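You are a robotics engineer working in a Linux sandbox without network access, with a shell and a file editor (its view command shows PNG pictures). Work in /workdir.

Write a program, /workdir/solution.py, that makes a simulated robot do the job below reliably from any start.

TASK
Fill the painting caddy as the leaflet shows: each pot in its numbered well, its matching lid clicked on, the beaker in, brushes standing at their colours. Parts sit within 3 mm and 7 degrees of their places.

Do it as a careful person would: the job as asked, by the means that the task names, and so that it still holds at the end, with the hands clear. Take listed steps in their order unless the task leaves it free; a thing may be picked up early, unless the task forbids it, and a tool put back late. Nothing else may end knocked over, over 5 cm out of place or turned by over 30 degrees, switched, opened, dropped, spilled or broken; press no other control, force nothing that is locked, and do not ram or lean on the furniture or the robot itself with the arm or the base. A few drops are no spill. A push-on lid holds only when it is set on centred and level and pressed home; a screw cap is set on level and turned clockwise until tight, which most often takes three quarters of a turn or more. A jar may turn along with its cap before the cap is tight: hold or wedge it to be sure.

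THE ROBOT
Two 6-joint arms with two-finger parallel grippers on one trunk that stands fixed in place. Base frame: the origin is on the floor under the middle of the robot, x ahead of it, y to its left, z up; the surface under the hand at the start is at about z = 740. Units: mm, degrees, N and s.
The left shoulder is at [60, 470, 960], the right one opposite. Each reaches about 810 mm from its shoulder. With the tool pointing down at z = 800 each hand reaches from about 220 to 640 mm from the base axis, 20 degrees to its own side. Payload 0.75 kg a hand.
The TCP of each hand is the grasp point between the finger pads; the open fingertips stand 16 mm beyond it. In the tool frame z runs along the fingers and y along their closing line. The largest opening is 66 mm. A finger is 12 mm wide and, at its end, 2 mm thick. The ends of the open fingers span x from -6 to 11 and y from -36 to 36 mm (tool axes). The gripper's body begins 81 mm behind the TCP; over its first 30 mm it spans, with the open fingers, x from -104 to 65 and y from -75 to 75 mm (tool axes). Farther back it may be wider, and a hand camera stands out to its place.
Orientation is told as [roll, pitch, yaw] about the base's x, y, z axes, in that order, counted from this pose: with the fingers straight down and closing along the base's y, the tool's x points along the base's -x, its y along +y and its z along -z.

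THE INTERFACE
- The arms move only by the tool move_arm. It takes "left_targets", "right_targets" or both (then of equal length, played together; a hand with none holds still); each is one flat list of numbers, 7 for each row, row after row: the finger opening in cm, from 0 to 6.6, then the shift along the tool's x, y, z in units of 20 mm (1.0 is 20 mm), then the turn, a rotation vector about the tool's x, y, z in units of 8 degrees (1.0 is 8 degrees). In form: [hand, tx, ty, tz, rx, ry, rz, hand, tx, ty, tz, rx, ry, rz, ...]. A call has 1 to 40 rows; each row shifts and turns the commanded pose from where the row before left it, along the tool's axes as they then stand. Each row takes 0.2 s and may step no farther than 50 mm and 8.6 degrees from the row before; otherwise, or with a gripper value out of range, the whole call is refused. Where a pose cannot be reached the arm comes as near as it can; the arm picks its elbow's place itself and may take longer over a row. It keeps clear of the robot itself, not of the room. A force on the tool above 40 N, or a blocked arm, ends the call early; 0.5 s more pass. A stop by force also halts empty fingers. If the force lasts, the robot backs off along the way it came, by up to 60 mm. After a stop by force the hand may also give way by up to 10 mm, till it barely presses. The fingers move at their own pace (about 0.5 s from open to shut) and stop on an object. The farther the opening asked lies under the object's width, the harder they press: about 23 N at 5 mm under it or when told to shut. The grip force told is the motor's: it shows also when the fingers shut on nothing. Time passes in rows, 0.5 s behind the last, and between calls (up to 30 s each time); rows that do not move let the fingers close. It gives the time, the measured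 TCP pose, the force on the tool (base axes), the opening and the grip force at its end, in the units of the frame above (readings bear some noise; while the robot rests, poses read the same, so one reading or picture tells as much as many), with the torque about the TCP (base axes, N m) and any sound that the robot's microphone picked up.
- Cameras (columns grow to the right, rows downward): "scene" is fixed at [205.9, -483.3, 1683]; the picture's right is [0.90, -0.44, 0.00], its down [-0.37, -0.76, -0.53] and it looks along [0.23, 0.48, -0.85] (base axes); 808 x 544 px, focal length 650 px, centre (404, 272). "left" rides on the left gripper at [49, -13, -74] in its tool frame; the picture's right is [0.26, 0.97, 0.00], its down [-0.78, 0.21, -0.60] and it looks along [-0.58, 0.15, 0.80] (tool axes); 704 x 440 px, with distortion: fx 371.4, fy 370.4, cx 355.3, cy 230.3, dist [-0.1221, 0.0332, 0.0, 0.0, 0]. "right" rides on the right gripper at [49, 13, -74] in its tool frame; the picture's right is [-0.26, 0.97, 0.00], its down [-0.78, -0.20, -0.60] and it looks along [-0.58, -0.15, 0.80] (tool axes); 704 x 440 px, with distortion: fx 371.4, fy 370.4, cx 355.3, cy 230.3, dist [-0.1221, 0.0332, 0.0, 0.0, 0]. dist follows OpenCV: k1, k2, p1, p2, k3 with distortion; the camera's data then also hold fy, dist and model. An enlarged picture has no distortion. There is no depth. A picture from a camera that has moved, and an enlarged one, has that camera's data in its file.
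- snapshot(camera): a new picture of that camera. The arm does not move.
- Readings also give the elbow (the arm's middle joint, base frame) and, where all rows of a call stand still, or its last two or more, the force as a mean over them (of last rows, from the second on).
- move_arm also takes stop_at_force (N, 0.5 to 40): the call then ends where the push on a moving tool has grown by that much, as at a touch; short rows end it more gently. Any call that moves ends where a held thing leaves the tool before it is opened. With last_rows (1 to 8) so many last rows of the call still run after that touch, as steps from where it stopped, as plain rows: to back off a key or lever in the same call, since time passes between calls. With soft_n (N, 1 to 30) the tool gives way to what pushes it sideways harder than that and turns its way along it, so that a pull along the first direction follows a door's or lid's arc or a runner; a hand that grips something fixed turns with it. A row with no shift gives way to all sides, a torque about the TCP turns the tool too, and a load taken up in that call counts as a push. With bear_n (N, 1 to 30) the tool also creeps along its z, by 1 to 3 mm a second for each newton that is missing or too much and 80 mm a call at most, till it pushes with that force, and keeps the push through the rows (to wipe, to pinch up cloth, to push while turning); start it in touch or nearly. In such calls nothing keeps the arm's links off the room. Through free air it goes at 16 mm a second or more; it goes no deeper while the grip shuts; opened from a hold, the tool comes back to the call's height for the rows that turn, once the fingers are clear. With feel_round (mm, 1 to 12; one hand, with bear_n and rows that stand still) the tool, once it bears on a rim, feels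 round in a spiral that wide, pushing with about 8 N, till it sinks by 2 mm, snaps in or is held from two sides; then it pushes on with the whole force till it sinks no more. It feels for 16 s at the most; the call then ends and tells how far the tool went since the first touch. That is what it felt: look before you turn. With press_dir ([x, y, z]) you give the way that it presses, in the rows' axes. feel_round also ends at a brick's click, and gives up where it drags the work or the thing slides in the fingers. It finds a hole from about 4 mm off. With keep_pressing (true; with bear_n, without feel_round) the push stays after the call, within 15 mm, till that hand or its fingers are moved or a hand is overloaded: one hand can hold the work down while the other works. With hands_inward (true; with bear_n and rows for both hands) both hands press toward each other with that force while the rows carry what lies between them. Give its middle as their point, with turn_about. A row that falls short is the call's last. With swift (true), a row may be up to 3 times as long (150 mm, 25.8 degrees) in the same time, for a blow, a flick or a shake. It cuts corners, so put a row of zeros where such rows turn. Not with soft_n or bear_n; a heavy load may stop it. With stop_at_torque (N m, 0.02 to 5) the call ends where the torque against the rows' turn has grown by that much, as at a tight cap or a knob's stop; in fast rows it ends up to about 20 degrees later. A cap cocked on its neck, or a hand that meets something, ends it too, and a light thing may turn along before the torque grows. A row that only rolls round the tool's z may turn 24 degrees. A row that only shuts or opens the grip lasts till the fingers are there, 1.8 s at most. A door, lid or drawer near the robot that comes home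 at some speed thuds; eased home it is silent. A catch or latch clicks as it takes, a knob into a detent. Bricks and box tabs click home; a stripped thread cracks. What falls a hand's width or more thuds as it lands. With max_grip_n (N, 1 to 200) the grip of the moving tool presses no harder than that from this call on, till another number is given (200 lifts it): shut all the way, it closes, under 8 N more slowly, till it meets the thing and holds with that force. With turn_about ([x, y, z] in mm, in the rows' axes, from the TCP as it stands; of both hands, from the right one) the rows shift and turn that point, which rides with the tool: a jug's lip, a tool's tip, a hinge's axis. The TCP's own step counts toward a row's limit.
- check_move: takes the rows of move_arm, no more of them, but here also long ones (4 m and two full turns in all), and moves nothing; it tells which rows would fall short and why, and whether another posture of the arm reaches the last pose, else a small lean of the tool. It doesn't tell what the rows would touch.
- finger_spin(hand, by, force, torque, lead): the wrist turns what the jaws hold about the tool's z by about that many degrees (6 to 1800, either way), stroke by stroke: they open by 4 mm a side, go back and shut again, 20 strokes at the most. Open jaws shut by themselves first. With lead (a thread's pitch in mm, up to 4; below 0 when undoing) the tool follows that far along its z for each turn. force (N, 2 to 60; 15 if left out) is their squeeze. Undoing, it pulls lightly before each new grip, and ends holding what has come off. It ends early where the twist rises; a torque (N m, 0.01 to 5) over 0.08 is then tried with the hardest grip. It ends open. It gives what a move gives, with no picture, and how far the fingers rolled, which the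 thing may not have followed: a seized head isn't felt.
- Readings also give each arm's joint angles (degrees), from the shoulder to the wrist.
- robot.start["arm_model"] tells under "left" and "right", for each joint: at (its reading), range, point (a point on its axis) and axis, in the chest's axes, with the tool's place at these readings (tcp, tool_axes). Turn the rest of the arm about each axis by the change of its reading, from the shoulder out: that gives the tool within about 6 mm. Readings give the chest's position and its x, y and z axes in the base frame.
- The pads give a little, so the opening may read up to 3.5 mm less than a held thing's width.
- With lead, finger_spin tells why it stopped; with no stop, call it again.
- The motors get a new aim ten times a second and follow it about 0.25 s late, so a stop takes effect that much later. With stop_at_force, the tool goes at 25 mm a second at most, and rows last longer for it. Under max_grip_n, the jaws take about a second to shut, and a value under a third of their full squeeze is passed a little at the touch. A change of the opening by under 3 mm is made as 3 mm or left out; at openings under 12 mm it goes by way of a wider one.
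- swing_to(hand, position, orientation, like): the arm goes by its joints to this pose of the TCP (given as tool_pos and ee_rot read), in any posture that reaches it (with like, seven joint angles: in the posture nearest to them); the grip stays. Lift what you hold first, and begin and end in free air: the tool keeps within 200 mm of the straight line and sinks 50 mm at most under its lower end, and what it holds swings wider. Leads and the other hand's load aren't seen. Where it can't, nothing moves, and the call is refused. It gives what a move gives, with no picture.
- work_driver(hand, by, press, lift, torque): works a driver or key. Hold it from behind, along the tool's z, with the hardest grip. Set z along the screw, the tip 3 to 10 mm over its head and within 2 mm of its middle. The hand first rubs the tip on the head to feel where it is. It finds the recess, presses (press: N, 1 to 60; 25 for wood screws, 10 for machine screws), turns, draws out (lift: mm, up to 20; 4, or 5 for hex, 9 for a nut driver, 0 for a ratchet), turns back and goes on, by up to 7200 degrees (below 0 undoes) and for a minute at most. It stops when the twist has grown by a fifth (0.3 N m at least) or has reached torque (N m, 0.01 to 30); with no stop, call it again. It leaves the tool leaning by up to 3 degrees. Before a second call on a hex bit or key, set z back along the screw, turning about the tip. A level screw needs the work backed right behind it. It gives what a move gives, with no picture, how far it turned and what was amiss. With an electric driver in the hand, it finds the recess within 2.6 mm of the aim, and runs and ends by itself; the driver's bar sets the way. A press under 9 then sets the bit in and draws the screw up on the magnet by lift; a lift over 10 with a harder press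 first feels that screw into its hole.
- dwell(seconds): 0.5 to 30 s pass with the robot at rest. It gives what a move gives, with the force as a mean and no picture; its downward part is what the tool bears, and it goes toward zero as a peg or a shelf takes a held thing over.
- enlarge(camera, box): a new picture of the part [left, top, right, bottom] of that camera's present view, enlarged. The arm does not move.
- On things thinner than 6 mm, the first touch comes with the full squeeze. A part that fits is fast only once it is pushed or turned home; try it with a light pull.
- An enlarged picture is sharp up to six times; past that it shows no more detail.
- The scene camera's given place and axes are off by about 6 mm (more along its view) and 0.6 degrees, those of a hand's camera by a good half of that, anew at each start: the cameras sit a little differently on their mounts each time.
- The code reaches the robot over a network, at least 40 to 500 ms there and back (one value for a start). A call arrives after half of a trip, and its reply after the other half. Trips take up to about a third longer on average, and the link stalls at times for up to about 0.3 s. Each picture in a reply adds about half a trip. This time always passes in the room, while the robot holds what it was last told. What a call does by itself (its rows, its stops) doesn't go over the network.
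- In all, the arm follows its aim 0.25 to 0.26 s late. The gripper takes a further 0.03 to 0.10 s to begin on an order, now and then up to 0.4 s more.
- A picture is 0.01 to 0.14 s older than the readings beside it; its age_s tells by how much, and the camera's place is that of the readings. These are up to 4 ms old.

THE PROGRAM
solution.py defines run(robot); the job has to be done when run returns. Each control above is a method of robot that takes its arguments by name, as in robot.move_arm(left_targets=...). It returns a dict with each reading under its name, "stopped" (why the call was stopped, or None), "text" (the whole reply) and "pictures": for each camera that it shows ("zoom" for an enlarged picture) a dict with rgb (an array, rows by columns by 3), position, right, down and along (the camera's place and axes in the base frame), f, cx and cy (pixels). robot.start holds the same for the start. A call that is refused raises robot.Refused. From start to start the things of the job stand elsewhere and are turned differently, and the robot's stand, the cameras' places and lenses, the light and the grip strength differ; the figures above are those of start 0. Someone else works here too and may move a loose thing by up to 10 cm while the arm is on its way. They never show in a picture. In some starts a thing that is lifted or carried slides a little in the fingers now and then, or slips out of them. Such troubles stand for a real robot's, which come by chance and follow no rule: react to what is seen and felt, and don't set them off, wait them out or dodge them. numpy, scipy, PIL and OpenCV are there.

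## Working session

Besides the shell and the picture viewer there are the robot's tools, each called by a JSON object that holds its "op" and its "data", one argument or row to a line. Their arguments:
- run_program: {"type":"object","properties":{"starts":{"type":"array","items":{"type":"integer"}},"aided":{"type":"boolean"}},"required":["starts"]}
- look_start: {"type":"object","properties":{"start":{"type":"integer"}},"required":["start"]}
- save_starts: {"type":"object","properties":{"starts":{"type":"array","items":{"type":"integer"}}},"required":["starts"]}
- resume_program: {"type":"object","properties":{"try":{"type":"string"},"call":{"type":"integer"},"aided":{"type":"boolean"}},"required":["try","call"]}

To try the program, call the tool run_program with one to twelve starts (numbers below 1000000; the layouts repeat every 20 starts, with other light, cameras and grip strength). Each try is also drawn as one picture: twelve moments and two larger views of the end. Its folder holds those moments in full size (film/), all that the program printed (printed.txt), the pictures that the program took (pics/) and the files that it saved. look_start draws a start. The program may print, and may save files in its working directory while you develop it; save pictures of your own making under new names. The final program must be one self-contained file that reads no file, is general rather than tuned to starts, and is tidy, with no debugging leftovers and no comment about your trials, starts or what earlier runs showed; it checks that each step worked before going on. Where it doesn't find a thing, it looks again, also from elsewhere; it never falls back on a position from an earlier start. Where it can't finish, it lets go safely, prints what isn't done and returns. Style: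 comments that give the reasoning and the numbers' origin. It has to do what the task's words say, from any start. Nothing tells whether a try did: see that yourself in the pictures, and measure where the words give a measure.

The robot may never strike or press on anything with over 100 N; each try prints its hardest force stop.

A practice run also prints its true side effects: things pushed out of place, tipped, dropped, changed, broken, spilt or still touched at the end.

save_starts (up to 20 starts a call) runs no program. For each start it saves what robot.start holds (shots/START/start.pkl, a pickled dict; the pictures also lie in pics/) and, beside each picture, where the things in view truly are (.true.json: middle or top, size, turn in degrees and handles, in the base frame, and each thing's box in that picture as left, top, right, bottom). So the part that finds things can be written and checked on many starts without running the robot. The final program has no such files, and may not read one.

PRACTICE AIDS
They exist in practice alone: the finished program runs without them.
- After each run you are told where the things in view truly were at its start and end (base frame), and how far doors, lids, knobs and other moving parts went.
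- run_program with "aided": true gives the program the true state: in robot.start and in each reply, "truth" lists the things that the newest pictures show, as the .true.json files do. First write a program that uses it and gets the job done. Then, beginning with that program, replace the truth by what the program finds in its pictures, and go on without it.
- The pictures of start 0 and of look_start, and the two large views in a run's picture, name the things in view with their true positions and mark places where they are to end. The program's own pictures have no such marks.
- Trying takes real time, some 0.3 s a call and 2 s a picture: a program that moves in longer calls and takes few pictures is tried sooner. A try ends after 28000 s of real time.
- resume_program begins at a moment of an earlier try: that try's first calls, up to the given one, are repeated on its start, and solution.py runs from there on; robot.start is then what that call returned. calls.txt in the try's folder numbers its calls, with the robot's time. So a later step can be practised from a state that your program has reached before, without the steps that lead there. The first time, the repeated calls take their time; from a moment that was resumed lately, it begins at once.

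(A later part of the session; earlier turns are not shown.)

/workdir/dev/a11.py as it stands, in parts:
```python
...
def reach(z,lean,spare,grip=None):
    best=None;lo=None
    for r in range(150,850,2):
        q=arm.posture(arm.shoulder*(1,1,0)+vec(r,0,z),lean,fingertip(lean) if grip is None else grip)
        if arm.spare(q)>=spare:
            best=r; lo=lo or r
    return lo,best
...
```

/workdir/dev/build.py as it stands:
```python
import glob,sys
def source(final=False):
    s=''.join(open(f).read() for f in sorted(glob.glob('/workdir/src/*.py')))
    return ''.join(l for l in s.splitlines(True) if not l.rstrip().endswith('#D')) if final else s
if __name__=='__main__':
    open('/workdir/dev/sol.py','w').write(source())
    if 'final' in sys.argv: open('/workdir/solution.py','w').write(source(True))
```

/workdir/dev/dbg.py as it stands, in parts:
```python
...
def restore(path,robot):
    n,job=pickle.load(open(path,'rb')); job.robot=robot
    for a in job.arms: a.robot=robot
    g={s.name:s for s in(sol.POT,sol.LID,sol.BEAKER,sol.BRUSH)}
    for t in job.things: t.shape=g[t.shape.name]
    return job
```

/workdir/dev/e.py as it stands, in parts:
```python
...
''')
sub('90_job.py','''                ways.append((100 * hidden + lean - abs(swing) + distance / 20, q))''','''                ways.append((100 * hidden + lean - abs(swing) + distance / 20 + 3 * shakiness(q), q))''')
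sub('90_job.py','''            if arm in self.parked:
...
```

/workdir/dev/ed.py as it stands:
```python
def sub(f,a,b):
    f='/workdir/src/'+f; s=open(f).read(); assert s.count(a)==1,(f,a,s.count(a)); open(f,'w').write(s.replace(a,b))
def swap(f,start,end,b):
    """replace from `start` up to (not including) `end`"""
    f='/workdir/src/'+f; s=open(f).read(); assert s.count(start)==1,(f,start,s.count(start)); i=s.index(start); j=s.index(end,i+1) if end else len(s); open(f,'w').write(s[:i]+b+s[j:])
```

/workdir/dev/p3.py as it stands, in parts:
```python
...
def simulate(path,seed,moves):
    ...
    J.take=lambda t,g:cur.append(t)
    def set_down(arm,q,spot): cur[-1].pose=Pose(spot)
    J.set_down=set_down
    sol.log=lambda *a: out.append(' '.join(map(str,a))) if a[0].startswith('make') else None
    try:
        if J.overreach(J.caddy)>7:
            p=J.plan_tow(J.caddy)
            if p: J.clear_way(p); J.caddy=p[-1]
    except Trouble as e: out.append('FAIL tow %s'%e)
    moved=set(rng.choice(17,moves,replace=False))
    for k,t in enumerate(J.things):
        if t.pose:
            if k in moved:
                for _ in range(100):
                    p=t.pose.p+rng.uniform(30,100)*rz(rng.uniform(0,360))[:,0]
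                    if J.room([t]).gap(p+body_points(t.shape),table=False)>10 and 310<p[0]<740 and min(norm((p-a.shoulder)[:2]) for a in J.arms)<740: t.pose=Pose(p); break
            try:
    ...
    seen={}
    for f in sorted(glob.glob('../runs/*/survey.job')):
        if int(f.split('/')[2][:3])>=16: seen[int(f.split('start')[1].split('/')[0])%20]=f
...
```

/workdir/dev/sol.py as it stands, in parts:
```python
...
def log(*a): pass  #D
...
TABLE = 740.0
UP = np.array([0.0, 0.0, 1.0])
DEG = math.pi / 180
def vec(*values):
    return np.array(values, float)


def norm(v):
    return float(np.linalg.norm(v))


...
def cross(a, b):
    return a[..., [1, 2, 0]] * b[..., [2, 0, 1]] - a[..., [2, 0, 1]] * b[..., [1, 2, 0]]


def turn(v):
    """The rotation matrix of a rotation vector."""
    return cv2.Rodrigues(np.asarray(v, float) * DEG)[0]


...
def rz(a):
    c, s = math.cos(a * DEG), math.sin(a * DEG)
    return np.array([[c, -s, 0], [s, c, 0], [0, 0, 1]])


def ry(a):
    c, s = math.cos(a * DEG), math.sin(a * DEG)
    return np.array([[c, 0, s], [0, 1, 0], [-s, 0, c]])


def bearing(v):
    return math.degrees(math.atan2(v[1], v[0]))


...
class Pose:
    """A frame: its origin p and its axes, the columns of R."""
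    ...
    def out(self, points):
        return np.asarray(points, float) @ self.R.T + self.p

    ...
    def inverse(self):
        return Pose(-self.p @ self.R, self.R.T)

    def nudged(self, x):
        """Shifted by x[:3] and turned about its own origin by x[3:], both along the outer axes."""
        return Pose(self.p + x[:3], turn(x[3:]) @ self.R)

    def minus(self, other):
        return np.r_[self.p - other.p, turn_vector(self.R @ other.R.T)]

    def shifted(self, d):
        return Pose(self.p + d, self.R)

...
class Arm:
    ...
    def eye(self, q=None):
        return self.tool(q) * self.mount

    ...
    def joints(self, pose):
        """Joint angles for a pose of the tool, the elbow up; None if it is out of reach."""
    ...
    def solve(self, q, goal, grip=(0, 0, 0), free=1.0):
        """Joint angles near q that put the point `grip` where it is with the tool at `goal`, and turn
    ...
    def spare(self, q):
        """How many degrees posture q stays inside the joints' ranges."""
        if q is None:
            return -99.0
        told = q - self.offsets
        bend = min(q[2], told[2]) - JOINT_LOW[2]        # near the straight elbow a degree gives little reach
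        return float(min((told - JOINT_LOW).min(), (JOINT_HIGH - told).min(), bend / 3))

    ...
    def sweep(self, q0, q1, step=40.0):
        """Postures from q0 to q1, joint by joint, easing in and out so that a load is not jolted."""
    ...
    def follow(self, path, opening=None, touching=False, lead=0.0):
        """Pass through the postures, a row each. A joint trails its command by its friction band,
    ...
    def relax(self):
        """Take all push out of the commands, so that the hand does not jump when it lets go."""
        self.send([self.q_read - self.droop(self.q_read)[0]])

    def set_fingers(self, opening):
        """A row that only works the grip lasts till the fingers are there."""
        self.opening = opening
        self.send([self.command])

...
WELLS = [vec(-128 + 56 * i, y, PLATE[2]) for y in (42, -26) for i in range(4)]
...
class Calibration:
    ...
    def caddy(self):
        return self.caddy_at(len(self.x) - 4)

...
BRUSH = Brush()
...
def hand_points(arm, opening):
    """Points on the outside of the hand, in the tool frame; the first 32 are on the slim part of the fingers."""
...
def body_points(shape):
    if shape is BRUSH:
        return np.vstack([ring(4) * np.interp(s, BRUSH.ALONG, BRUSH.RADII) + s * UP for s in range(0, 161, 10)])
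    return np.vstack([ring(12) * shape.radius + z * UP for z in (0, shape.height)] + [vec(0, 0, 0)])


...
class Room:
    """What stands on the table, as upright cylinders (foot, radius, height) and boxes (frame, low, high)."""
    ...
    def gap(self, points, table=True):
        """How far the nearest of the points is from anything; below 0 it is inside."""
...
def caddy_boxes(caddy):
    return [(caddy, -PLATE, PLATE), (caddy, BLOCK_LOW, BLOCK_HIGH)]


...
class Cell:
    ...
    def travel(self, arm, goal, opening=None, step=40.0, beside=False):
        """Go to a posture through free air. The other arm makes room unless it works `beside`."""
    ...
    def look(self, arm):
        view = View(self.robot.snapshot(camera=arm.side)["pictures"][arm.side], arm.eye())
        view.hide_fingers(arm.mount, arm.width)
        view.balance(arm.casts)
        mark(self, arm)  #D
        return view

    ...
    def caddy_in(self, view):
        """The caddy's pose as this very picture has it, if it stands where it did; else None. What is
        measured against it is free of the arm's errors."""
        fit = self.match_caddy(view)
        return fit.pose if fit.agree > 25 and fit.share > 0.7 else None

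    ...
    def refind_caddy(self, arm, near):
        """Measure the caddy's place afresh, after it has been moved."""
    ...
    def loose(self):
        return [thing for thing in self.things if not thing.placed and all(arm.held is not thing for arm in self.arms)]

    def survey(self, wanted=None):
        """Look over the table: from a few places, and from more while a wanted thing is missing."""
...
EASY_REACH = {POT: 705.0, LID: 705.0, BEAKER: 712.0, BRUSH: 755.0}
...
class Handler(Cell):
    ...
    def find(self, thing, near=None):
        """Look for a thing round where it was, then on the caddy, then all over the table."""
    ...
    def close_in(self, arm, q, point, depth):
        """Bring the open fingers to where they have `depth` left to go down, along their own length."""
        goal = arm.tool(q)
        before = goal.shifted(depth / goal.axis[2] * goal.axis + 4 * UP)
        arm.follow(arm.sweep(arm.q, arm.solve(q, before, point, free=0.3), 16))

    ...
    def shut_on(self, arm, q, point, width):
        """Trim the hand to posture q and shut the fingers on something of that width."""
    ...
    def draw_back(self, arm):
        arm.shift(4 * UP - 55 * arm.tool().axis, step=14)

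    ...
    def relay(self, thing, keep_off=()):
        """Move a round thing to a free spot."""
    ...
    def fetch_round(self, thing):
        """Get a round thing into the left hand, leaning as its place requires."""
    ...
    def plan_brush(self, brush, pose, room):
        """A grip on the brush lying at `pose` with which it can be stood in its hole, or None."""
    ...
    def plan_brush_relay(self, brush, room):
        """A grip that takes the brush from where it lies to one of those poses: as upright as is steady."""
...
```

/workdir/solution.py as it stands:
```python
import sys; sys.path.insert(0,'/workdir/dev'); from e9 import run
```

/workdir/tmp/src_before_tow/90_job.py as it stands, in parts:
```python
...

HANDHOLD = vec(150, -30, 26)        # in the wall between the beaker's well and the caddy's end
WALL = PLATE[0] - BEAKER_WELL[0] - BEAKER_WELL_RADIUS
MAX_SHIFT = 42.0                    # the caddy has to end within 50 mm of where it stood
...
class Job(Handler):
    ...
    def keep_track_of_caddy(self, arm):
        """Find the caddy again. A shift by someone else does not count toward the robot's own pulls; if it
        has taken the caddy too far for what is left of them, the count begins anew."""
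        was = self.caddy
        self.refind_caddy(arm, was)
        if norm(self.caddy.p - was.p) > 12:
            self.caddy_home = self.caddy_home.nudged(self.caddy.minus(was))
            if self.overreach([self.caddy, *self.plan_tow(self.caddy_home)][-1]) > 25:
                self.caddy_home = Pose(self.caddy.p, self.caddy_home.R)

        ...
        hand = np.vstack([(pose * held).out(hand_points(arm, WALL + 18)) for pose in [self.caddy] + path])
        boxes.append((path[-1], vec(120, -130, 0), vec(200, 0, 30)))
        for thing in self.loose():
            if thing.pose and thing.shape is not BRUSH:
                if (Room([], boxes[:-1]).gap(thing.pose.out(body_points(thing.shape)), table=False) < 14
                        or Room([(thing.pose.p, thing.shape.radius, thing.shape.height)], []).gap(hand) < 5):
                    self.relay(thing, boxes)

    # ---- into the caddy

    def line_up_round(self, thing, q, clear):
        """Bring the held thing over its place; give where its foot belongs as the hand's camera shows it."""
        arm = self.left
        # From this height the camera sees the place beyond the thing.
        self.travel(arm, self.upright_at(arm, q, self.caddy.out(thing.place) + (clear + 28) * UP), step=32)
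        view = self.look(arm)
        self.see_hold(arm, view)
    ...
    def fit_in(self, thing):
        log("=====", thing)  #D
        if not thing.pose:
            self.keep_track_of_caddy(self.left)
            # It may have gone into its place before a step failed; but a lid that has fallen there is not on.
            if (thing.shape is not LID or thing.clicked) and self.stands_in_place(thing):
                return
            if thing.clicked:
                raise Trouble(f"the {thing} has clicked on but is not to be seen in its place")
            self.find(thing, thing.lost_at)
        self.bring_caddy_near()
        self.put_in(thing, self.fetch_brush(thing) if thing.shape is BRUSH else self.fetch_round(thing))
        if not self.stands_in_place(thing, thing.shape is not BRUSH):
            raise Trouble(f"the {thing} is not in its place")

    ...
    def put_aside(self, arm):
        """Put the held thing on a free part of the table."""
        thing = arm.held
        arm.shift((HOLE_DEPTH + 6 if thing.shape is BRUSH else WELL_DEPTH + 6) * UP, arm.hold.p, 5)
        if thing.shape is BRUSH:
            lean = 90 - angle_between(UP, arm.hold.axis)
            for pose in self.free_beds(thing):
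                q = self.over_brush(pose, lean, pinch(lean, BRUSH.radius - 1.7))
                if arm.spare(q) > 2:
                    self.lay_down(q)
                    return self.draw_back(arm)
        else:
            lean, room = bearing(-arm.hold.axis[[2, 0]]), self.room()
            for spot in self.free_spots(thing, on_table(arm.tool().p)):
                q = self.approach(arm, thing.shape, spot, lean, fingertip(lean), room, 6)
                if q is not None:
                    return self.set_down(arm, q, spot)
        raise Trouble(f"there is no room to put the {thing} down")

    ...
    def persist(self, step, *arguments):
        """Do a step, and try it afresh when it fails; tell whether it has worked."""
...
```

View /workdir/runs/041_start4030/film.png

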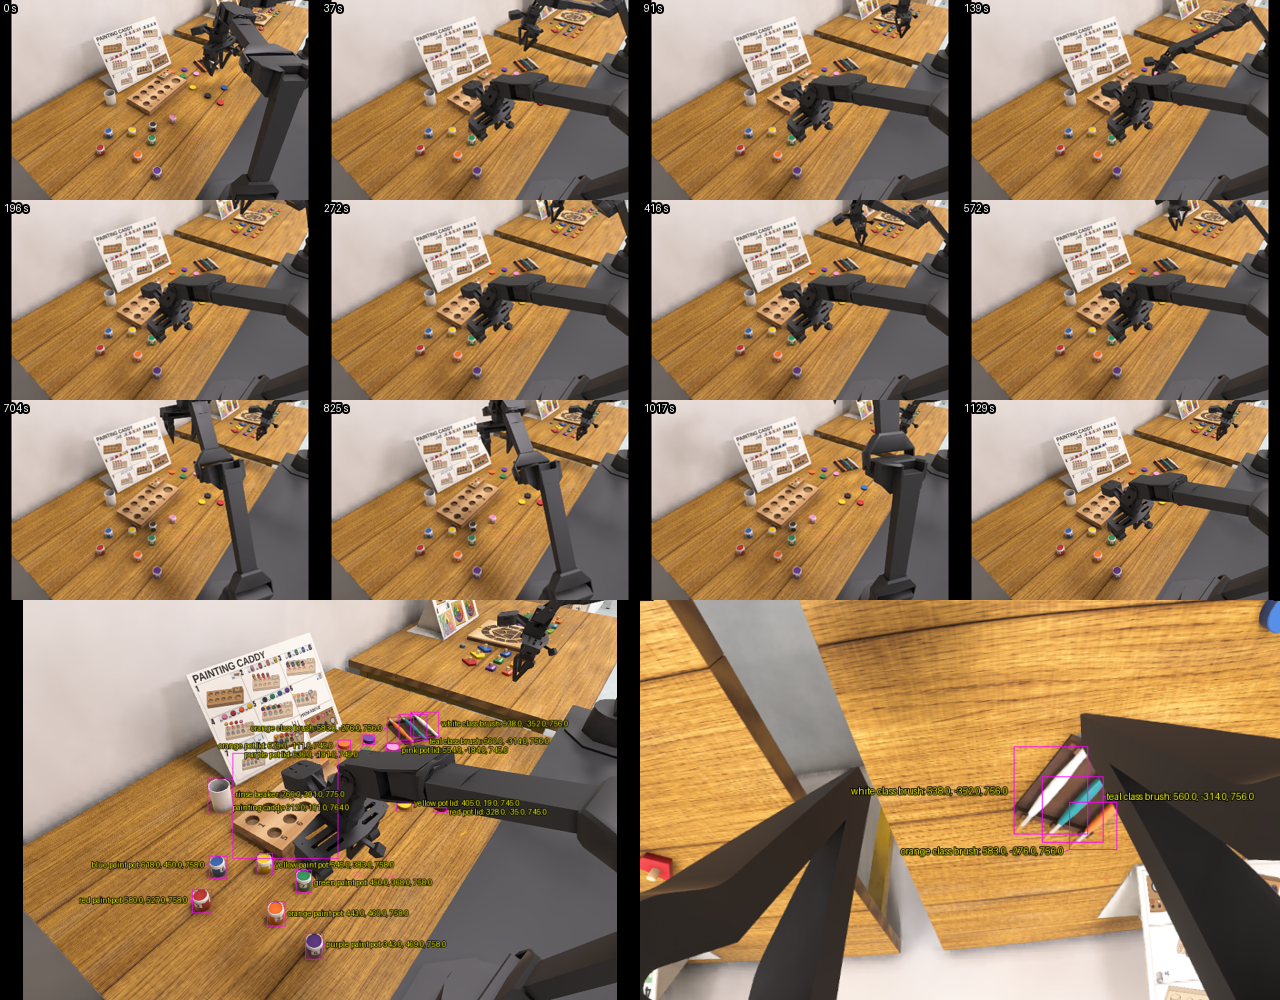

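```bash
cd /workdir/dev; cat > /tmp/edit1.py <<'EOF'
from ed import *
swap('90_job.py','HANDHOLD = vec(150','    # ---- into the caddy','''MAX_SHIFT, MAX_TURN = 42.0, 20.0        # the caddy has to end within 50 mm and 30 degrees of where it stood
WALL_GRIP = vec(3, 0, 10)               # the point of the tool that goes to a wall's middle, 4 mm below its top


class Wall:
    """A wall of the caddy by which it can be drawn while the wells beside it are empty. A well's side is
    hollow, so the pads feel the wall thicker than it is at its middle."""

    def __init__(self, middle, felt, beside):
        self.middle, self.felt, self.beside = middle, felt, beside
        self.opening = felt + 15

    def posture(self, arm, caddy):
        """The arm's posture with a finger on either side of it; None if it is out of reach."""
        for lean in range(9, 48, 3):
            R = caddy.R @ rz(90) @ ry(180 - lean)
            q = arm.joints(Pose(caddy.out(self.middle) - R @ WALL_GRIP, R))
            if arm.spare(q) > 3:
                return q
        return None

    def drawn(self, caddy, step):
        """Where the caddy goes when the wall is drawn by a short step: it trails and turns. The 163 mm are
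        the measured radius at which the table's friction acts on it."""
        lever = cross(UP, caddy.R @ self.middle) / 163
        shift = np.linalg.solve(np.eye(3) + np.outer(lever, lever), step)
        return Pose(caddy.p + shift, rz(lever @ shift / 163 / DEG) @ caddy.R)


class Job(Handler):

    def __init__(self, robot):
        super().__init__(robot)
        # Between the beaker's well and the caddy's end, and between wells 6 and 7.
        self.walls = [Wall(vec(150, -30, 26), 22.5, [self.beaker]), Wall(vec(-44, -26, 26), 28.0, self.pots)]
        self.caddy_start = None     # where the caddy stood at the start
        self.caddy_home = None      # where it would stand if the robot had not drawn it
        self.reach_checked = False

    # ---- bringing the caddy within reach

    def overreach(self, caddy):
        """How far the worst of the empty places lies beyond easy reach."""
        def beyond(thing):
            arm = self.right if thing.shape is BRUSH else self.left
            return norm((caddy.out(thing.place) - arm.shoulder)[:2]) - EASY_REACH[thing.shape]

        return max(0, *(beyond(thing) for thing in self.things if not thing.placed))

    def awkwardness(self, caddy):
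        """The overreach; a millimetre too far from home costs more than it can gain of that."""
        off = caddy.minus(self.caddy_home)
        return self.overreach(caddy) + 3 * max(0, norm(off[:2]) - MAX_SHIFT) + 9 * max(0, abs(off[5]) - MAX_TURN)

    def plan_tow(self):
        """An arm, a wall and the caddy's poses along the straight pull that helps most; None if no pull is
        worth while. The end wall is the first choice: it turns the end that both arms find far toward them."""
        now = self.awkwardness(self.caddy)
        for wall, arm in itertools.product(self.walls, (self.right, self.left)):
            q = wall.posture(arm, self.caddy)
            if now < 7 or q is None or any(thing.placed for thing in wall.beside):
                continue
            best, held = (now - 3, None), self.caddy.inverse() * arm.tool(q)
            for direction in range(105, 256, 15):
                path = [self.caddy]
                while len(path) < 22:
                    path = path + [wall.drawn(path[-1], 4 * rz(direction)[:, 0])]
                    if arm.spare(arm.joints(path[-1] * held)) < 2:
                        break
                    cost = self.awkwardness(path[-1]) + 0.05 * len(path)
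                    if cost < best[0]:
                        best = (cost, (arm, wall, path[1:]))
            if best[1]:
                return best[1]
        return None

    def bring_caddy_near(self):
        """Draw the caddy a little toward the robot if its far places are out of easy reach. If someone has put
        it so far off that this is not enough, it goes back to where it stood."""
        for _ in range(8):
            way = self.plan_tow()
            if not way and self.overreach(self.caddy) > 25:
                self.caddy_home = self.caddy_start
                way = self.plan_tow()
            if not way:
                return
            self.tow(*way)

    def tow(self, arm, wall, path):
        log("tow", arm.side, wall.middle, self.overreach(self.caddy), len(path), path[-1].minus(self.caddy_home), self.overreach(path[-1]))  #D
        self.clear_way(arm, wall, path)
        q = wall.posture(arm, self.caddy)
        tool = arm.tool(q)
        self.travel(arm, arm.solve(q, tool.shifted(-60 * tool.axis)), wall.opening)
        seen = self.caddy_in(self.look(arm))
        if not seen:
            return self.keep_track_of_caddy(arm)
        q = arm.solve(q, seen * self.caddy.inverse() * tool, WALL_GRIP)
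        self.close_in(arm, q, WALL_GRIP, 13)
        arm.follow(arm.sweep(arm.q, q, 8), touching=True)
        self.shut_on(arm, q, WALL_GRIP, wall.felt)
        # No more than 44 mm at a time, so that it cannot go too far even if it does not turn.
        path, held, postures = path[:11], self.caddy.inverse() * arm.tool(), [arm.q]
        for pose in path:
            postures.append(arm.solve(postures[-1], pose * held, WALL_GRIP))
        arm.follow(postures[1:], touching=True)
        arm.relax()
        arm.set_fingers(wall.opening)
        self.draw_back(arm)
        self.refind_caddy(arm, path[-1])

    def keep_track_of_caddy(self, arm):
        """Find the caddy again. A shift by someone else does not count toward the robot's own pulls."""
        was = self.caddy
        self.refind_caddy(arm, was)
        if norm(self.caddy.p - was.p) > 12:
            self.caddy_home = self.caddy_home.nudged(self.caddy.minus(was))
            self.reach_checked = False

    def clear_way(self, arm, wall, path):
        """Move aside what stands where the caddy or the hand that draws it will pass."""
        boxes = [caddy_boxes(pose)[0] for pose in path[::3] + path[-1:]]
        held = self.caddy.inverse() * arm.tool(wall.posture(arm, self.caddy))
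        hand = np.vstack([(pose * held).out(hand_points(arm, wall.opening)) for pose in [self.caddy] + path])
        round_hand = (path[-1], wall.middle - (30, 100, 26), wall.middle + (50, 30, 4))
        for thing in self.loose():
            if thing.pose and thing.shape is not BRUSH:
                if (Room([], boxes).gap(thing.pose.out(body_points(thing.shape)), table=False) < 14
                        or Room([(thing.pose.p, thing.shape.radius, thing.shape.height)], []).gap(hand) < 5):
                    self.relay(thing, boxes + [round_hand])

''')
sub('90_job.py','''            self.find(thing, thing.lost_at)
        self.bring_caddy_near()
''','''        if not self.reach_checked:
            self.persist(self.bring_caddy_near)
            self.reach_checked = True
        if not thing.pose:
            self.find(thing, thing.lost_at)
''')
sub('90_job.py','''        self.caddy_home = self.caddy
        self.persist(self.read_dots)''','''        self.caddy_start = self.caddy_home = self.caddy
        self.persist(self.read_dots)''')
sub('90_job.py','''arm.tool().p
            self.draw_back(arm)
''','''arm.tool().p
            if arm.tool().p[2] < TABLE + 200:       # above that it is clear even of a standing brush
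                self.draw_back(arm)
''')
EOF
PYTHONPATH=. python3 /tmp/edit1.py; python3 build.py; python3 lint.py
cat > p4.py <<'EOF'
"""offline: the tow planner on the surveyed layouts, with the caddy shifted at random"""
from sol import *
import sol,dbg,glob,pickle,sys,time
np.set_printoptions(precision=0,suppress=True,linewidth=220)
def simulate(path,seed,shift,full):
    rng=np.random.default_rng(seed); J=dbg.restore(path,None); out=[]
    J.survey_views=None
    if isinstance(J.rack,list): J.rack=dict(zip(J.brushes,J.rack))
    J.walls=[Wall(vec(150,-30,26),22.5,[J.beaker]),Wall(vec(-44,-26,26),28.0,J.pots)]
    J.caddy_start=J.caddy_home=J.caddy
    J.hover=lambda t,g:True; J.reach_to=lambda t,g:None; cur=[]
    J.take=lambda t,g:cur.append(t)
    def set_down(arm,q,spot): cur[-1].pose=Pose(spot)
    J.set_down=set_down
    sol.log=lambda *a: None
    def tow(arm,wall,path):
        J.clear_way(arm,wall,path); d=path[0].out(wall.middle)-J.caddy.out(wall.middle)
        out.append('%s%d@%.0f*%d'%(arm.side[0],J.walls.index(wall),bearing(d)%360,len(path))); J.caddy=path[:11][-1]
    J.tow=tow
    o0=J.overreach(J.caddy)
    if shift:
        if not J.plan_tow(): return None
        for _ in range(200):
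            c=J.caddy.shifted(rng.uniform(30,100)*rz(rng.uniform(0,360))[:,0])
            if c.p[0]<690 and all(Room([],caddy_boxes(c)).gap(t.pose.out(body_points(t.shape)),table=False)>8 for t in J.things if t.pose): break
        J.caddy=J.caddy_home=c
    a=J.caddy; o1=J.overreach(a)
    try: J.bring_caddy_near()
    except Trouble as e: out.append('FAIL tow %s'%e)
    head='%s over %.0f at %s over %.0f -> %.0f moved %.0f %.0f %s'%(J.caddy_start.p[:2],o0,a.p[:2],o1,J.overreach(J.caddy),norm(J.caddy.p-a.p),J.caddy.minus(a)[5],'BACK' if shift and J.caddy_home is J.caddy_start else '')
    for k,t in enumerate(J.things):
        if t.pose and full:
            try:
                if t.shape is BRUSH:
                    room=J.room([t],rack=False); J.plan_brush(t,t.pose,room) or J.plan_brush_relay(t,room)
                else: J.fetch_round(t)
            except Trouble as e: out.append('FAIL(%s: %s)'%(t,e))
        t.placed=True
    return head,out
if __name__=='__main__':
    seen={}
    for f in sorted(glob.glob('../runs/*/survey.job')):
        if int(f.split('/')[2][:3])>=16: seen[int(f.split('start')[1].split('/')[0])%20]=f
    for i,f in sorted(seen.items()):
        for seed in range(int(sys.argv[1])):
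            r=simulate(f,seed*100+i,int(sys.argv[2]),int(sys.argv[3]))
            if r: print(i,seed,*r,flush=True)
EOF
time python3 p4.py 1 0 0
```

```text
2246 lines; longest 120 over 120: 0
unused def run
0 0 [564. 117.] over 0 at [564. 117.] over 0 -> 0 moved 0 0  []
1 0 [593.  82.] over 13 at [593.  82.] over 13 -> 0 moved 15 -3  ['r0@135*5']
2 0 [562. 107.] over 0 at [562. 107.] over 0 -> 0 moved 0 0  []
3 0 [613. 107.] over 32 at [613. 107.] over 32 -> 0 moved 24 -8  ['r0@180*11']
4 0 [568.  87.] over 0 at [568.  87.] over 0 -> 0 moved 0 0  []
5 0 [548.  96.] over 0 at [548.  96.] over 0 -> 0 moved 0 0  []
6 0 [605. 109.] over 4 at [605. 109.] over 4 -> 4 moved 0 0  []
7 0 [529.   9.] over 13 at [529.   9.] over 13 -> 0 moved 15 -1  ['r0@105*4']
8 0 [592. 104.] over 0 at [592. 104.] over 0 -> 0 moved 0 0  []
9 0 [577. 105.] over 0 at [577. 105.] over 0 -> 0 moved 0 0  []
10 0 [624.  90.] over 32 at [624.  90.] over 32 -> 6 moved 25 -7  ['r0@150*14']
11 0 [602. 104.] over 50 at [602. 104.] over 50 -> 0 moved 33 -10  ['r0@195*15', 'r0@195*4']
12 0 [554.  92.] over 0 at [554.  92.] over 0 -> 0 moved 0 0  []
13 0 [526. -17.] over 31 at [526. -17.] over 31 -> 0 moved 37 -3  ['r0@105*10']
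14 0 [600. 102.] over 4 at [600. 102.] over 4 -> 4 moved 0 0  []
15 0 [547. 104.] over 0 at [547. 104.] over 0 -> 0 moved 0 0  []
16 0 [566. 100.] over 0 at [566. 100.] over 0 -> 0 moved 0 0  []
17 0 [577.  84.] over 0 at [577.  84.] over 0 -> 0 moved 0 0  []
18 0 [564.  83.] over 0 at [564.  83.] over 0 -> 0 moved 0 0  []
19 0 [627.  97.] over 45 at [627.  97.] over 45 -> 0 moved 36 -12  ['r0@180*19', 'r0@165*6']
real	0m0.981s
user	0m0.997s
sys	0m0.066s
```

```bash
cd /workdir/dev; time python3 p4.py 8 1 1 | cut -c1-230
```

```text
1 0 [593.  82.] over 13 at [631.  69.] over 51 -> 7 moved 42 -13  ['r0@150*18', 'r0@165*8']
1 1 [593.  82.] over 13 at [655.  94.] over 57 -> 5 moved 62 -4 BACK ['l1@195*11', 'r0@165*14']
1 2 [593.  82.] over 13 at [554.  71.] over 0 -> 0 moved 0 0  []
1 3 [593.  82.] over 13 at [629.  91.] over 36 -> 0 moved 36 -12  ['r0@165*17', 'r0@150*6']
1 4 [593.  82.] over 13 at [626. 104.] over 39 -> 0 moved 31 -10  ['r0@180*16', 'r0@150*4']
1 5 [593.  82.] over 13 at [684.  78.] over 89 -> 0 moved 90 -13 BACK ['l1@165*11', 'r0@165*21', 'r0@165*12']
1 6 [593.  82.] over 13 at [681.  84.] over 84 -> 1 moved 88 -12 BACK ['l1@180*11', 'r0@165*21', 'r0@165*12']
1 7 [593.  82.] over 13 at [679.  80.] over 84 -> 0 moved 85 -11 BACK ['l1@165*11', 'r0@165*20', 'r0@165*9']
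3 0 [613. 107.] over 32 at [616. 143.] over 58 -> 19 moved 42 1  ['l1@225*11', 'r0@150*5']
3 1 [613. 107.] over 32 at [540. 137.] over 0 -> 0 moved 0 0  []
3 2 [613. 107.] over 32 at [617. 143.] over 59 -> 20 moved 42 1  ['l1@225*11', 'r0@150*5']
3 3 [613. 107.] over 32 at [574. 130.] over 17 -> 0 moved 13 -3  ['r0@195*5']
3 4 [613. 107.] over 32 at [652.  91.] over 56 -> 3 moved 65 -4 BACK ['l1@180*11', 'r0@165*13']
3 5 [613. 107.] over 32 at [573. 146.] over 28 -> 0 moved 24 -3  ['r0@225*7']
3 6 [613. 107.] over 32 at [581. 137.] over 28 -> 0 moved 24 -3  ['r0@225*7']
3 7 [613. 107.] over 32 at [558. 141.] over 13 -> 0 moved 10 -3  ['r0@195*4']
7 0 [529.   9.] over 13 at [444.  26.] over 0 -> 0 moved 0 0  []
7 1 [529.   9.] over 13 at [454.  19.] over 0 -> 0 moved 0 0  []
7 2 [529.   9.] over 13 at [479.  10.] over 0 -> 0 moved 0 0  []
7 3 [529.   9.] over 13 at [494. -57.] over 48 -> 6 moved 36 -5  ['r0@120*13']
7 4 [529.   9.] over 13 at [527.  50.] over 0 -> 0 moved 0 0  []
7 5 [529.   9.] over 13 at [533.  57.] over 0 -> 0 moved 0 0  []
7 6 [529.   9.] over 13 at [501.  49.] over 0 -> 0 moved 0 0  []
7 7 [529.   9.] over 13 at [466. -32.] over 11 -> 0 moved 11 -1  ['r0@105*3']
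10 0 [624.  90.] over 32 at [650. 184.] over 100 -> 0 moved 110 3 BACK ['l1@225*11', 'l1@240*21', 'r0@210*10']
10 1 [624.  90.] over 32 at [618. 156.] over 58 -> 19 moved 42 1  ['l1@225*11', 'r0@150*5']
10 2 [624.  90.] over 32 at [607. 127.] over 30 -> 0 moved 40 4  ['l1@210*11']
10 3 [624.  90.] over 32 at [625. 138.] over 51 -> 12 moved 42 1  ['l1@225*11', 'r0@150*5']
10 4 [624.  90.] over 32 at [648. 113.] over 53 -> 18 moved 42 3  ['l1@210*11', 'r0@150*2']
10 5 [624.  90.] over 32 at [655.  92.] over 56 -> 22 moved 41 4  ['l1@180*11']
10 6 [624.  90.] over 32 at [653. 101.] over 50 -> 23 moved 40 4  ['l1@195*11', 'FAIL(teal brush: the teal brush is out of reach or hemmed in)']
10 7 [624.  90.] over 32 at [663. 115.] over 66 -> 0 moved 68 -7 BACK ['l1@210*11', 'r0@165*16', 'r0@165*5']
11 0 [602. 104.] over 50 at [563. 104.] over 20 -> 0 moved 15 -4  ['r0@210*6']
11 1 [602. 104.] over 50 at [566.  49.] over 37 -> 0 moved 38 -3  ['r0@120*10']
11 2 [602. 104.] over 50 at [574.  69.] over 28 -> 0 moved 24 -4  ['r0@150*8']
11 3 [602. 104.] over 50 at [564.  88.] over 11 -> 0 moved 11 -3  ['r0@180*5']
11 4 [602. 104.] over 50 at [632.  82.] over 63 -> 8 moved 42 -14  ['r0@180*19', 'r0@180*8', 'r0@120*1']
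11 5 [602. 104.] over 50 at [510. 135.] over 4 -> 4 moved 0 0  []
11 6 [602. 104.] over 50 at [651. 120.] over 99 -> 15 moved 95 3 BACK ['l1@210*11', 'l1@195*14', 'r0@195*6']
11 7 [602. 104.] over 50 at [544.  86.] over 0 -> 0 moved 0 0  []
13 0 [526. -17.] over 31 at [525. -50.] over 57 -> 7 moved 42 -12  ['r0@150*18', 'r0@135*7']
13 1 [526. -17.] over 31 at [517. -49.] over 53 -> 2 moved 42 -12  ['r0@150*18', 'r0@135*7']
13 2 [526. -17.] over 31 at [498.   5.] over 0 -> 0 moved 0 0  []
13 3 [526. -17.] over 31 at [499.   3.] over 0 -> 0 moved 0 0  []
13 4 [526. -17.] over 31 at [506. -40.] over 39 -> 0 moved 40 -4  ['r0@105*11']
13 5 [526. -17.] over 31 at [539. -51.] over 67 -> 18 moved 42 -12  ['r0@150*18', 'r0@135*7']
13 6 [526. -17.] over 31 at [499.  -3.] over 4 -> 4 moved 0 0  []
13 7 [526. -17.] over 31 at [526. -49.] over 58 -> 8 moved 42 -12  ['r0@150*18', 'r0@135*7']
19 0 [627.  97.] over 45 at [680.  71.] over 91 -> 91 moved 0 0 BACK ['FAIL(red pot: the red pot does not stay where it is seen)', 'FAIL(pink pot: the pink pot does not stay where it is seen)', 'FAIL(black pot: the black pot does 
19 1 [627.  97.] over 45 at [656.  70.] over 71 -> 3 moved 65 -20 BACK ['r0@165*19', 'r0@150*8', 'r0@150*10']
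19 2 [627.  97.] over 45 at [643. 126.] over 76 -> 4 moved 66 -4 BACK ['l1@225*11', 'r0@150*5', 'r0@210*9']
19 3 [627.  97.] over 45 at [605.  74.] over 30 -> 0 moved 28 -7  ['r0@150*11']
19 4 [627.  97.] over 45 at [578. 140.] over 35 -> 0 moved 30 -4  ['r0@225*9']
19 5 [627.  97.] over 45 at [668. 101.] over 81 -> 0 moved 80 -9 BACK ['l1@195*11', 'r0@180*20', 'r0@165*8']
19 6 [627.  97.] over 45 at [587.  99.] over 16 -> 0 moved 12 -3  ['r0@195*5']
19 7 [627.  97.] over 45 at [598.  83.] over 19 -> 0 moved 18 -6  ['r0@165*8']
real	1m53.877s
user	1m53.904s
sys	0m0.033s
```

```bash
cd /workdir/dev; cat > /tmp/edit2.py <<'EOF'
from ed import *
sub('90_job.py','''        # Between the beaker's well and the caddy's end, and between wells 6 and 7.
        self.walls = [Wall(vec(150, -30, 26), 22.5, [self.beaker]), Wall(vec(-44, -26, 26), 28.0, self.pots)]
''','''        self.end_wall = Wall(vec(150, -30, 26), 22.5, [self.beaker])        # beside the beaker's well
        self.inner_walls = [Wall(WELLS[i] + (28, 0, -4), 28.0, self.pots) for i in (6, 5, 4)]
''')
swap('90_job.py','    def plan_tow(self):','    def bring_caddy_near','''    def plan_tow(self):
        """An arm, a wall and the caddy's poses along the straight pull that helps most; None if no pull is
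        worth while. The end wall also turns the end that is far from both arms toward them, so an inner
        one serves only till that is within reach."""
        now = self.awkwardness(self.caddy)
        for wall, arm in itertools.product([self.end_wall] + self.inner_walls, (self.right, self.left)):
            q = wall.posture(arm, self.caddy)
            if now < 7 or q is None or any(thing.placed for thing in wall.beside):
                continue
            best, held = (now - 3, []), self.caddy.inverse() * arm.tool(q)
            for direction in range(105, 256, 15):
                path = [self.caddy]
                while len(path) < 22:
                    path.append(wall.drawn(path[-1], 4 * rz(direction)[:, 0]))
                    if arm.spare(arm.joints(path[-1] * held)) < 2:
                        break
                    cost = self.awkwardness(path[-1]) + 0.05 * len(path)
                    if cost < best[0]:
                        best = (cost, path[1:])
            path = best[1]
            if wall is not self.end_wall:
                path = path[:2 + sum(self.end_wall.posture(self.right, pose) is None for pose in path)]
            if path:
                return arm, wall, path
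        return None

''')
EOF
PYTHONPATH=. python3 /tmp/edit2.py; python3 build.py; python3 lint.py
sed -i 's/^    J.walls=.*/    J.end_wall=Wall(vec(150,-30,26),22.5,[J.beaker]); J.inner_walls=[Wall(WELLS[i]+(28,0,-4),28.0,J.pots) for i in (6,5,4)]; J.walls=[J.end_wall]+J.inner_walls/' p4.py
time python3 p4.py 12 1 0 | grep -v "over 0 -> 0" | cut -c1-200
```

```text
2250 lines; longest 120 over 120: 0
unused def run
1 0 [593.  82.] over 13 at [631.  69.] over 51 -> 7 moved 42 -13  ['r0@150*18', 'r0@165*8']
1 1 [593.  82.] over 13 at [655.  94.] over 57 -> 17 moved 42 -8  ['l2@195*4', 'r0@165*13', 'r0@135*3']
1 3 [593.  82.] over 13 at [629.  91.] over 36 -> 0 moved 36 -12  ['r0@165*17', 'r0@150*6']
1 4 [593.  82.] over 13 at [626. 104.] over 39 -> 0 moved 31 -10  ['r0@180*16', 'r0@150*4']
1 5 [593.  82.] over 13 at [684.  78.] over 89 -> 0 moved 90 -13 BACK ['l2@165*11', 'r0@165*21', 'r0@165*12']
1 6 [593.  82.] over 13 at [681.  84.] over 84 -> 0 moved 87 -14 BACK ['l2@180*9', 'r0@150*4', 'r0@165*21', 'r0@165*10']
1 7 [593.  82.] over 13 at [679.  80.] over 84 -> 0 moved 87 -13 BACK ['l2@165*10', 'r0@195*2', 'r0@165*21', 'r0@150*10']
1 9 [593.  82.] over 13 at [677. 101.] over 77 -> 0 moved 80 -10 BACK ['l2@195*11', 'r0@165*20', 'r0@165*9']
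1 10 [593.  82.] over 13 at [666.  89.] over 68 -> 7 moved 64 -10 BACK ['l2@180*7', 'r0@165*7', 'r0@165*15']
1 11 [593.  82.] over 13 at [668. 102.] over 70 -> 0 moved 72 -11 BACK ['l2@195*9', 'r0@180*4', 'r0@165*16', 'r0@150*5']
3 0 [613. 107.] over 32 at [616. 143.] over 58 -> 9 moved 42 -4  ['l1@210*6', 'r0@195*7']
3 2 [613. 107.] over 32 at [617. 143.] over 59 -> 10 moved 42 -4  ['l1@210*6', 'r0@195*7']
3 3 [613. 107.] over 32 at [574. 130.] over 17 -> 0 moved 13 -3  ['r0@195*5']
3 4 [613. 107.] over 32 at [652.  91.] over 56 -> 16 moved 41 -9  ['l2@180*3', 'r0@165*14', 'r0@165*3']
3 5 [613. 107.] over 32 at [573. 146.] over 28 -> 0 moved 24 -3  ['r0@225*7']
3 6 [613. 107.] over 32 at [581. 137.] over 28 -> 0 moved 24 -3  ['r0@225*7']
3 7 [613. 107.] over 32 at [558. 141.] over 13 -> 0 moved 10 -3  ['r0@195*4']
3 9 [613. 107.] over 32 at [629.  81.] over 42 -> 0 moved 41 -13  ['r0@165*19', 'r0@150*8']
3 10 [613. 107.] over 32 at [642. 142.] over 77 -> 0 moved 69 -5 BACK ['l1@210*10', 'r0@210*10']
3 11 [613. 107.] over 32 at [574. 144.] over 27 -> 0 moved 21 -4  ['r0@210*7']
7 3 [529.   9.] over 13 at [494. -57.] over 48 -> 6 moved 36 -5  ['r0@120*13']
7 7 [529.   9.] over 13 at [466. -32.] over 11 -> 0 moved 11 -1  ['r0@105*3']
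10 0 [624.  90.] over 32 at [650. 184.] over 100 -> 0 moved 105 1 BACK ['l1@210*10', 'l1@240*10', 'r0@255*8']
10 1 [624.  90.] over 32 at [618. 156.] over 58 -> 19 moved 40 0  ['l1@210*10']
10 2 [624.  90.] over 32 at [607. 127.] over 30 -> 0 moved 24 -4  ['l1@210*2', 'r0@195*6']
10 3 [624.  90.] over 32 at [625. 138.] over 51 -> 5 moved 42 -5  ['l1@210*7', 'r0@165*8']
10 4 [624.  90.] over 32 at [648. 113.] over 53 -> 10 moved 42 -5  ['l1@195*7', 'r0@165*7']
10 5 [624.  90.] over 32 at [655.  92.] over 56 -> 16 moved 41 -6  ['l1@165*6', 'r0@165*8']
10 6 [624.  90.] over 32 at [653. 101.] over 50 -> 12 moved 42 -6  ['l1@180*7', 'r0@165*7']
10 7 [624.  90.] over 32 at [663. 115.] over 66 -> 1 moved 62 -8 BACK ['l1@195*10', 'r0@165*12']
10 8 [624.  90.] over 32 at [602. 144.] over 38 -> 0 moved 35 -2  ['l1@210*5', 'r0@210*5']
10 9 [624.  90.] over 32 at [643. 117.] over 51 -> 6 moved 42 -4  ['l1@195*7', 'r0@180*6']
10 10 [624.  90.] over 32 at [657.  88.] over 60 -> 20 moved 41 -8  ['l1@165*5', 'r0@165*10']
10 11 [624.  90.] over 32 at [609. 120.] over 27 -> 0 moved 22 -4  ['r0@210*7']
11 0 [602. 104.] over 50 at [563. 104.] over 20 -> 0 moved 15 -4  ['r0@210*6']
11 1 [602. 104.] over 50 at [566.  49.] over 37 -> 0 moved 38 -3  ['r0@120*10']
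11 2 [602. 104.] over 50 at [574.  69.] over 28 -> 0 moved 24 -4  ['r0@150*8']
11 3 [602. 104.] over 50 at [564.  88.] over 11 -> 0 moved 11 -3  ['r0@180*5']
11 4 [602. 104.] over 50 at [632.  82.] over 63 -> 8 moved 42 -14  ['r0@180*19', 'r0@180*8', 'r0@120*1']
11 5 [602. 104.] over 50 at [510. 135.] over 4 -> 4 moved 0 0  []
11 6 [602. 104.] over 50 at [651. 120.] over 99 -> 0 moved 91 -8 BACK ['l2@210*11', 'l2@195*3', 'r0@195*19', 'r0@180*8']
11 8 [602. 104.] over 50 at [535.  51.] over 15 -> 0 moved 15 -1  ['r0@120*4']
11 10 [602. 104.] over 50 at [556.  85.] over 4 -> 4 moved 0 0  []
11 11 [602. 104.] over 50 at [568.  50.] over 38 -> 0 moved 38 -3  ['r0@120*10']
13 0 [526. -17.] over 31 at [525. -50.] over 57 -> 7 moved 42 -12  ['r0@150*18', 'r0@135*7']
13 1 [526. -17.] over 31 at [517. -49.] over 53 -> 2 moved 42 -12  ['r0@150*18', 'r0@135*7']
13 4 [526. -17.] over 31 at [506. -40.] over 39 -> 0 moved 40 -4  ['r0@105*11']
13 5 [526. -17.] over 31 at [539. -51.] over 67 -> 18 moved 42 -12  ['r0@150*18', 'r0@135*7']
13 6 [526. -17.] over 31 at [499.  -3.] over 4 -> 4 moved 0 0  []
13 7 [526. -17.] over 31 at [526. -49.] over 58 -> 8 moved 42 -12  ['r0@150*18', 'r0@135*7']
13 8 [526. -17.] over 31 at [535. -46.] over 61 -> 11 moved 42 -12  ['r0@150*18', 'r0@135*7']
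13 9 [526. -17.] over 31 at [545. -44.] over 65 -> 65 moved 0 0  ['FAIL tow the orange lid is out of reach']
13 10 [526. -17.] over 31 at [513. -47.] over 49 -> 0 moved 41 -11  ['r0@150*18', 'r0@120*6']
13 11 [526. -17.] over 31 at [542. -48.] over 66 -> 17 moved 42 -12  ['r0@150*18', 'r0@135*7']
19 0 [627.  97.] over 45 at [680.  71.] over 91 -> 1 moved 95 -9 BACK ['l3@165*12', 'l2@180*3', 'r0@180*21', 'r0@165*12']
19 1 [627.  97.] over 45 at [656.  70.] over 71 -> 3 moved 65 -20 BACK ['r0@165*19', 'r0@150*8', 'r0@150*10']
19 2 [627.  97.] over 45 at [643. 126.] over 76 -> 0 moved 62 -10 BACK ['l1@210*7', 'r0@180*7', 'r0@195*8']
19 3 [627.  97.] over 45 at [605.  74.] over 30 -> 0 moved 28 -7  ['r0@150*11']
19 4 [627.  97.] over 45 at [578. 140.] over 35 -> 0 moved 30 -4  ['r0@225*9']
19 5 [627.  97.] over 45 at [668. 101.] over 81 -> 0 moved 80 -11 BACK ['l2@195*10', 'r0@225*2', 'r0@165*20', 'r0@165*9']
19 6 [627.  97.] over 45 at [587.  99.] over 16 -> 0 moved 12 -3  ['r0@195*5']
19 7 [627.  97.] over 45 at [598.  83.] over 19 -> 0 moved 18 -6  ['r0@165*8']
19 8 [627.  97.] over 45 at [683.  85.] over 86 -> 6 moved 89 -12 BACK ['l2@180*11', 'r0@165*21', 'r0@165*14']
19 9 [627.  97.] over 45 at [574. 130.] over 26 -> 0 moved 20 -4  ['r0@210*7']
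19 10 [627.  97.] over 45 at [591. 125.] over 35 -> 0 moved 30 -4  ['r0@225*9']
19 11 [627.  97.] over 45 at [687. 128.] over 112 -> 2 moved 107 -5 BACK ['l2@210*11', 'l2@195*8', 'r0@195*17', 'r0@180*6']
real	0m16.049s
user	0m16.126s
sys	0m0.069s
```

```bash
cd /workdir/dev; cat > /tmp/edit3.py <<'EOF'
from ed import *
swap('90_job.py','''        for thing in self.loose():
            if thing.pose and thing.shape is not BRUSH:
                if (Room([], boxes)''','    # ---- into the caddy','''        for thing in self.loose():
            if thing.pose and thing.shape is not BRUSH:
                body = thing.pose.out(body_points(thing.shape))
                now, later = (Room([], part).gap(body, table=False) for part in (caddy_boxes(self.caddy), boxes))
                if (later < min(14, now - 1)
                        or Room([(thing.pose.p, thing.shape.radius, thing.shape.height)], []).gap(hand) < 5):
                    self.relay(thing, boxes + [round_hand])

''')
sub('90_job.py','''        for _ in range(8):
            way = self.plan_tow()
            if not way and self.overreach(self.caddy) > 25:''','''        for _ in range(8):
            way = self.plan_tow()
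            if not way and self.overreach(self.caddy) > 20:''')
EOF
PYTHONPATH=. python3 /tmp/edit3.py; python3 build.py; python3 lint.py;  python3 p4.py 12 1 0 | grep -E "FAIL|^13 9" | cut -c1-200; cat ../solution.py
```

```text
2252 lines; longest 120 over 120: 0
unused def run
13 9 [526. -17.] over 31 at [545. -44.] over 65 -> 17 moved 42 -12  ['r0@150*18', 'r0@135*7']
import sys; sys.path.insert(0,'/workdir/dev'); from e9 import run
```

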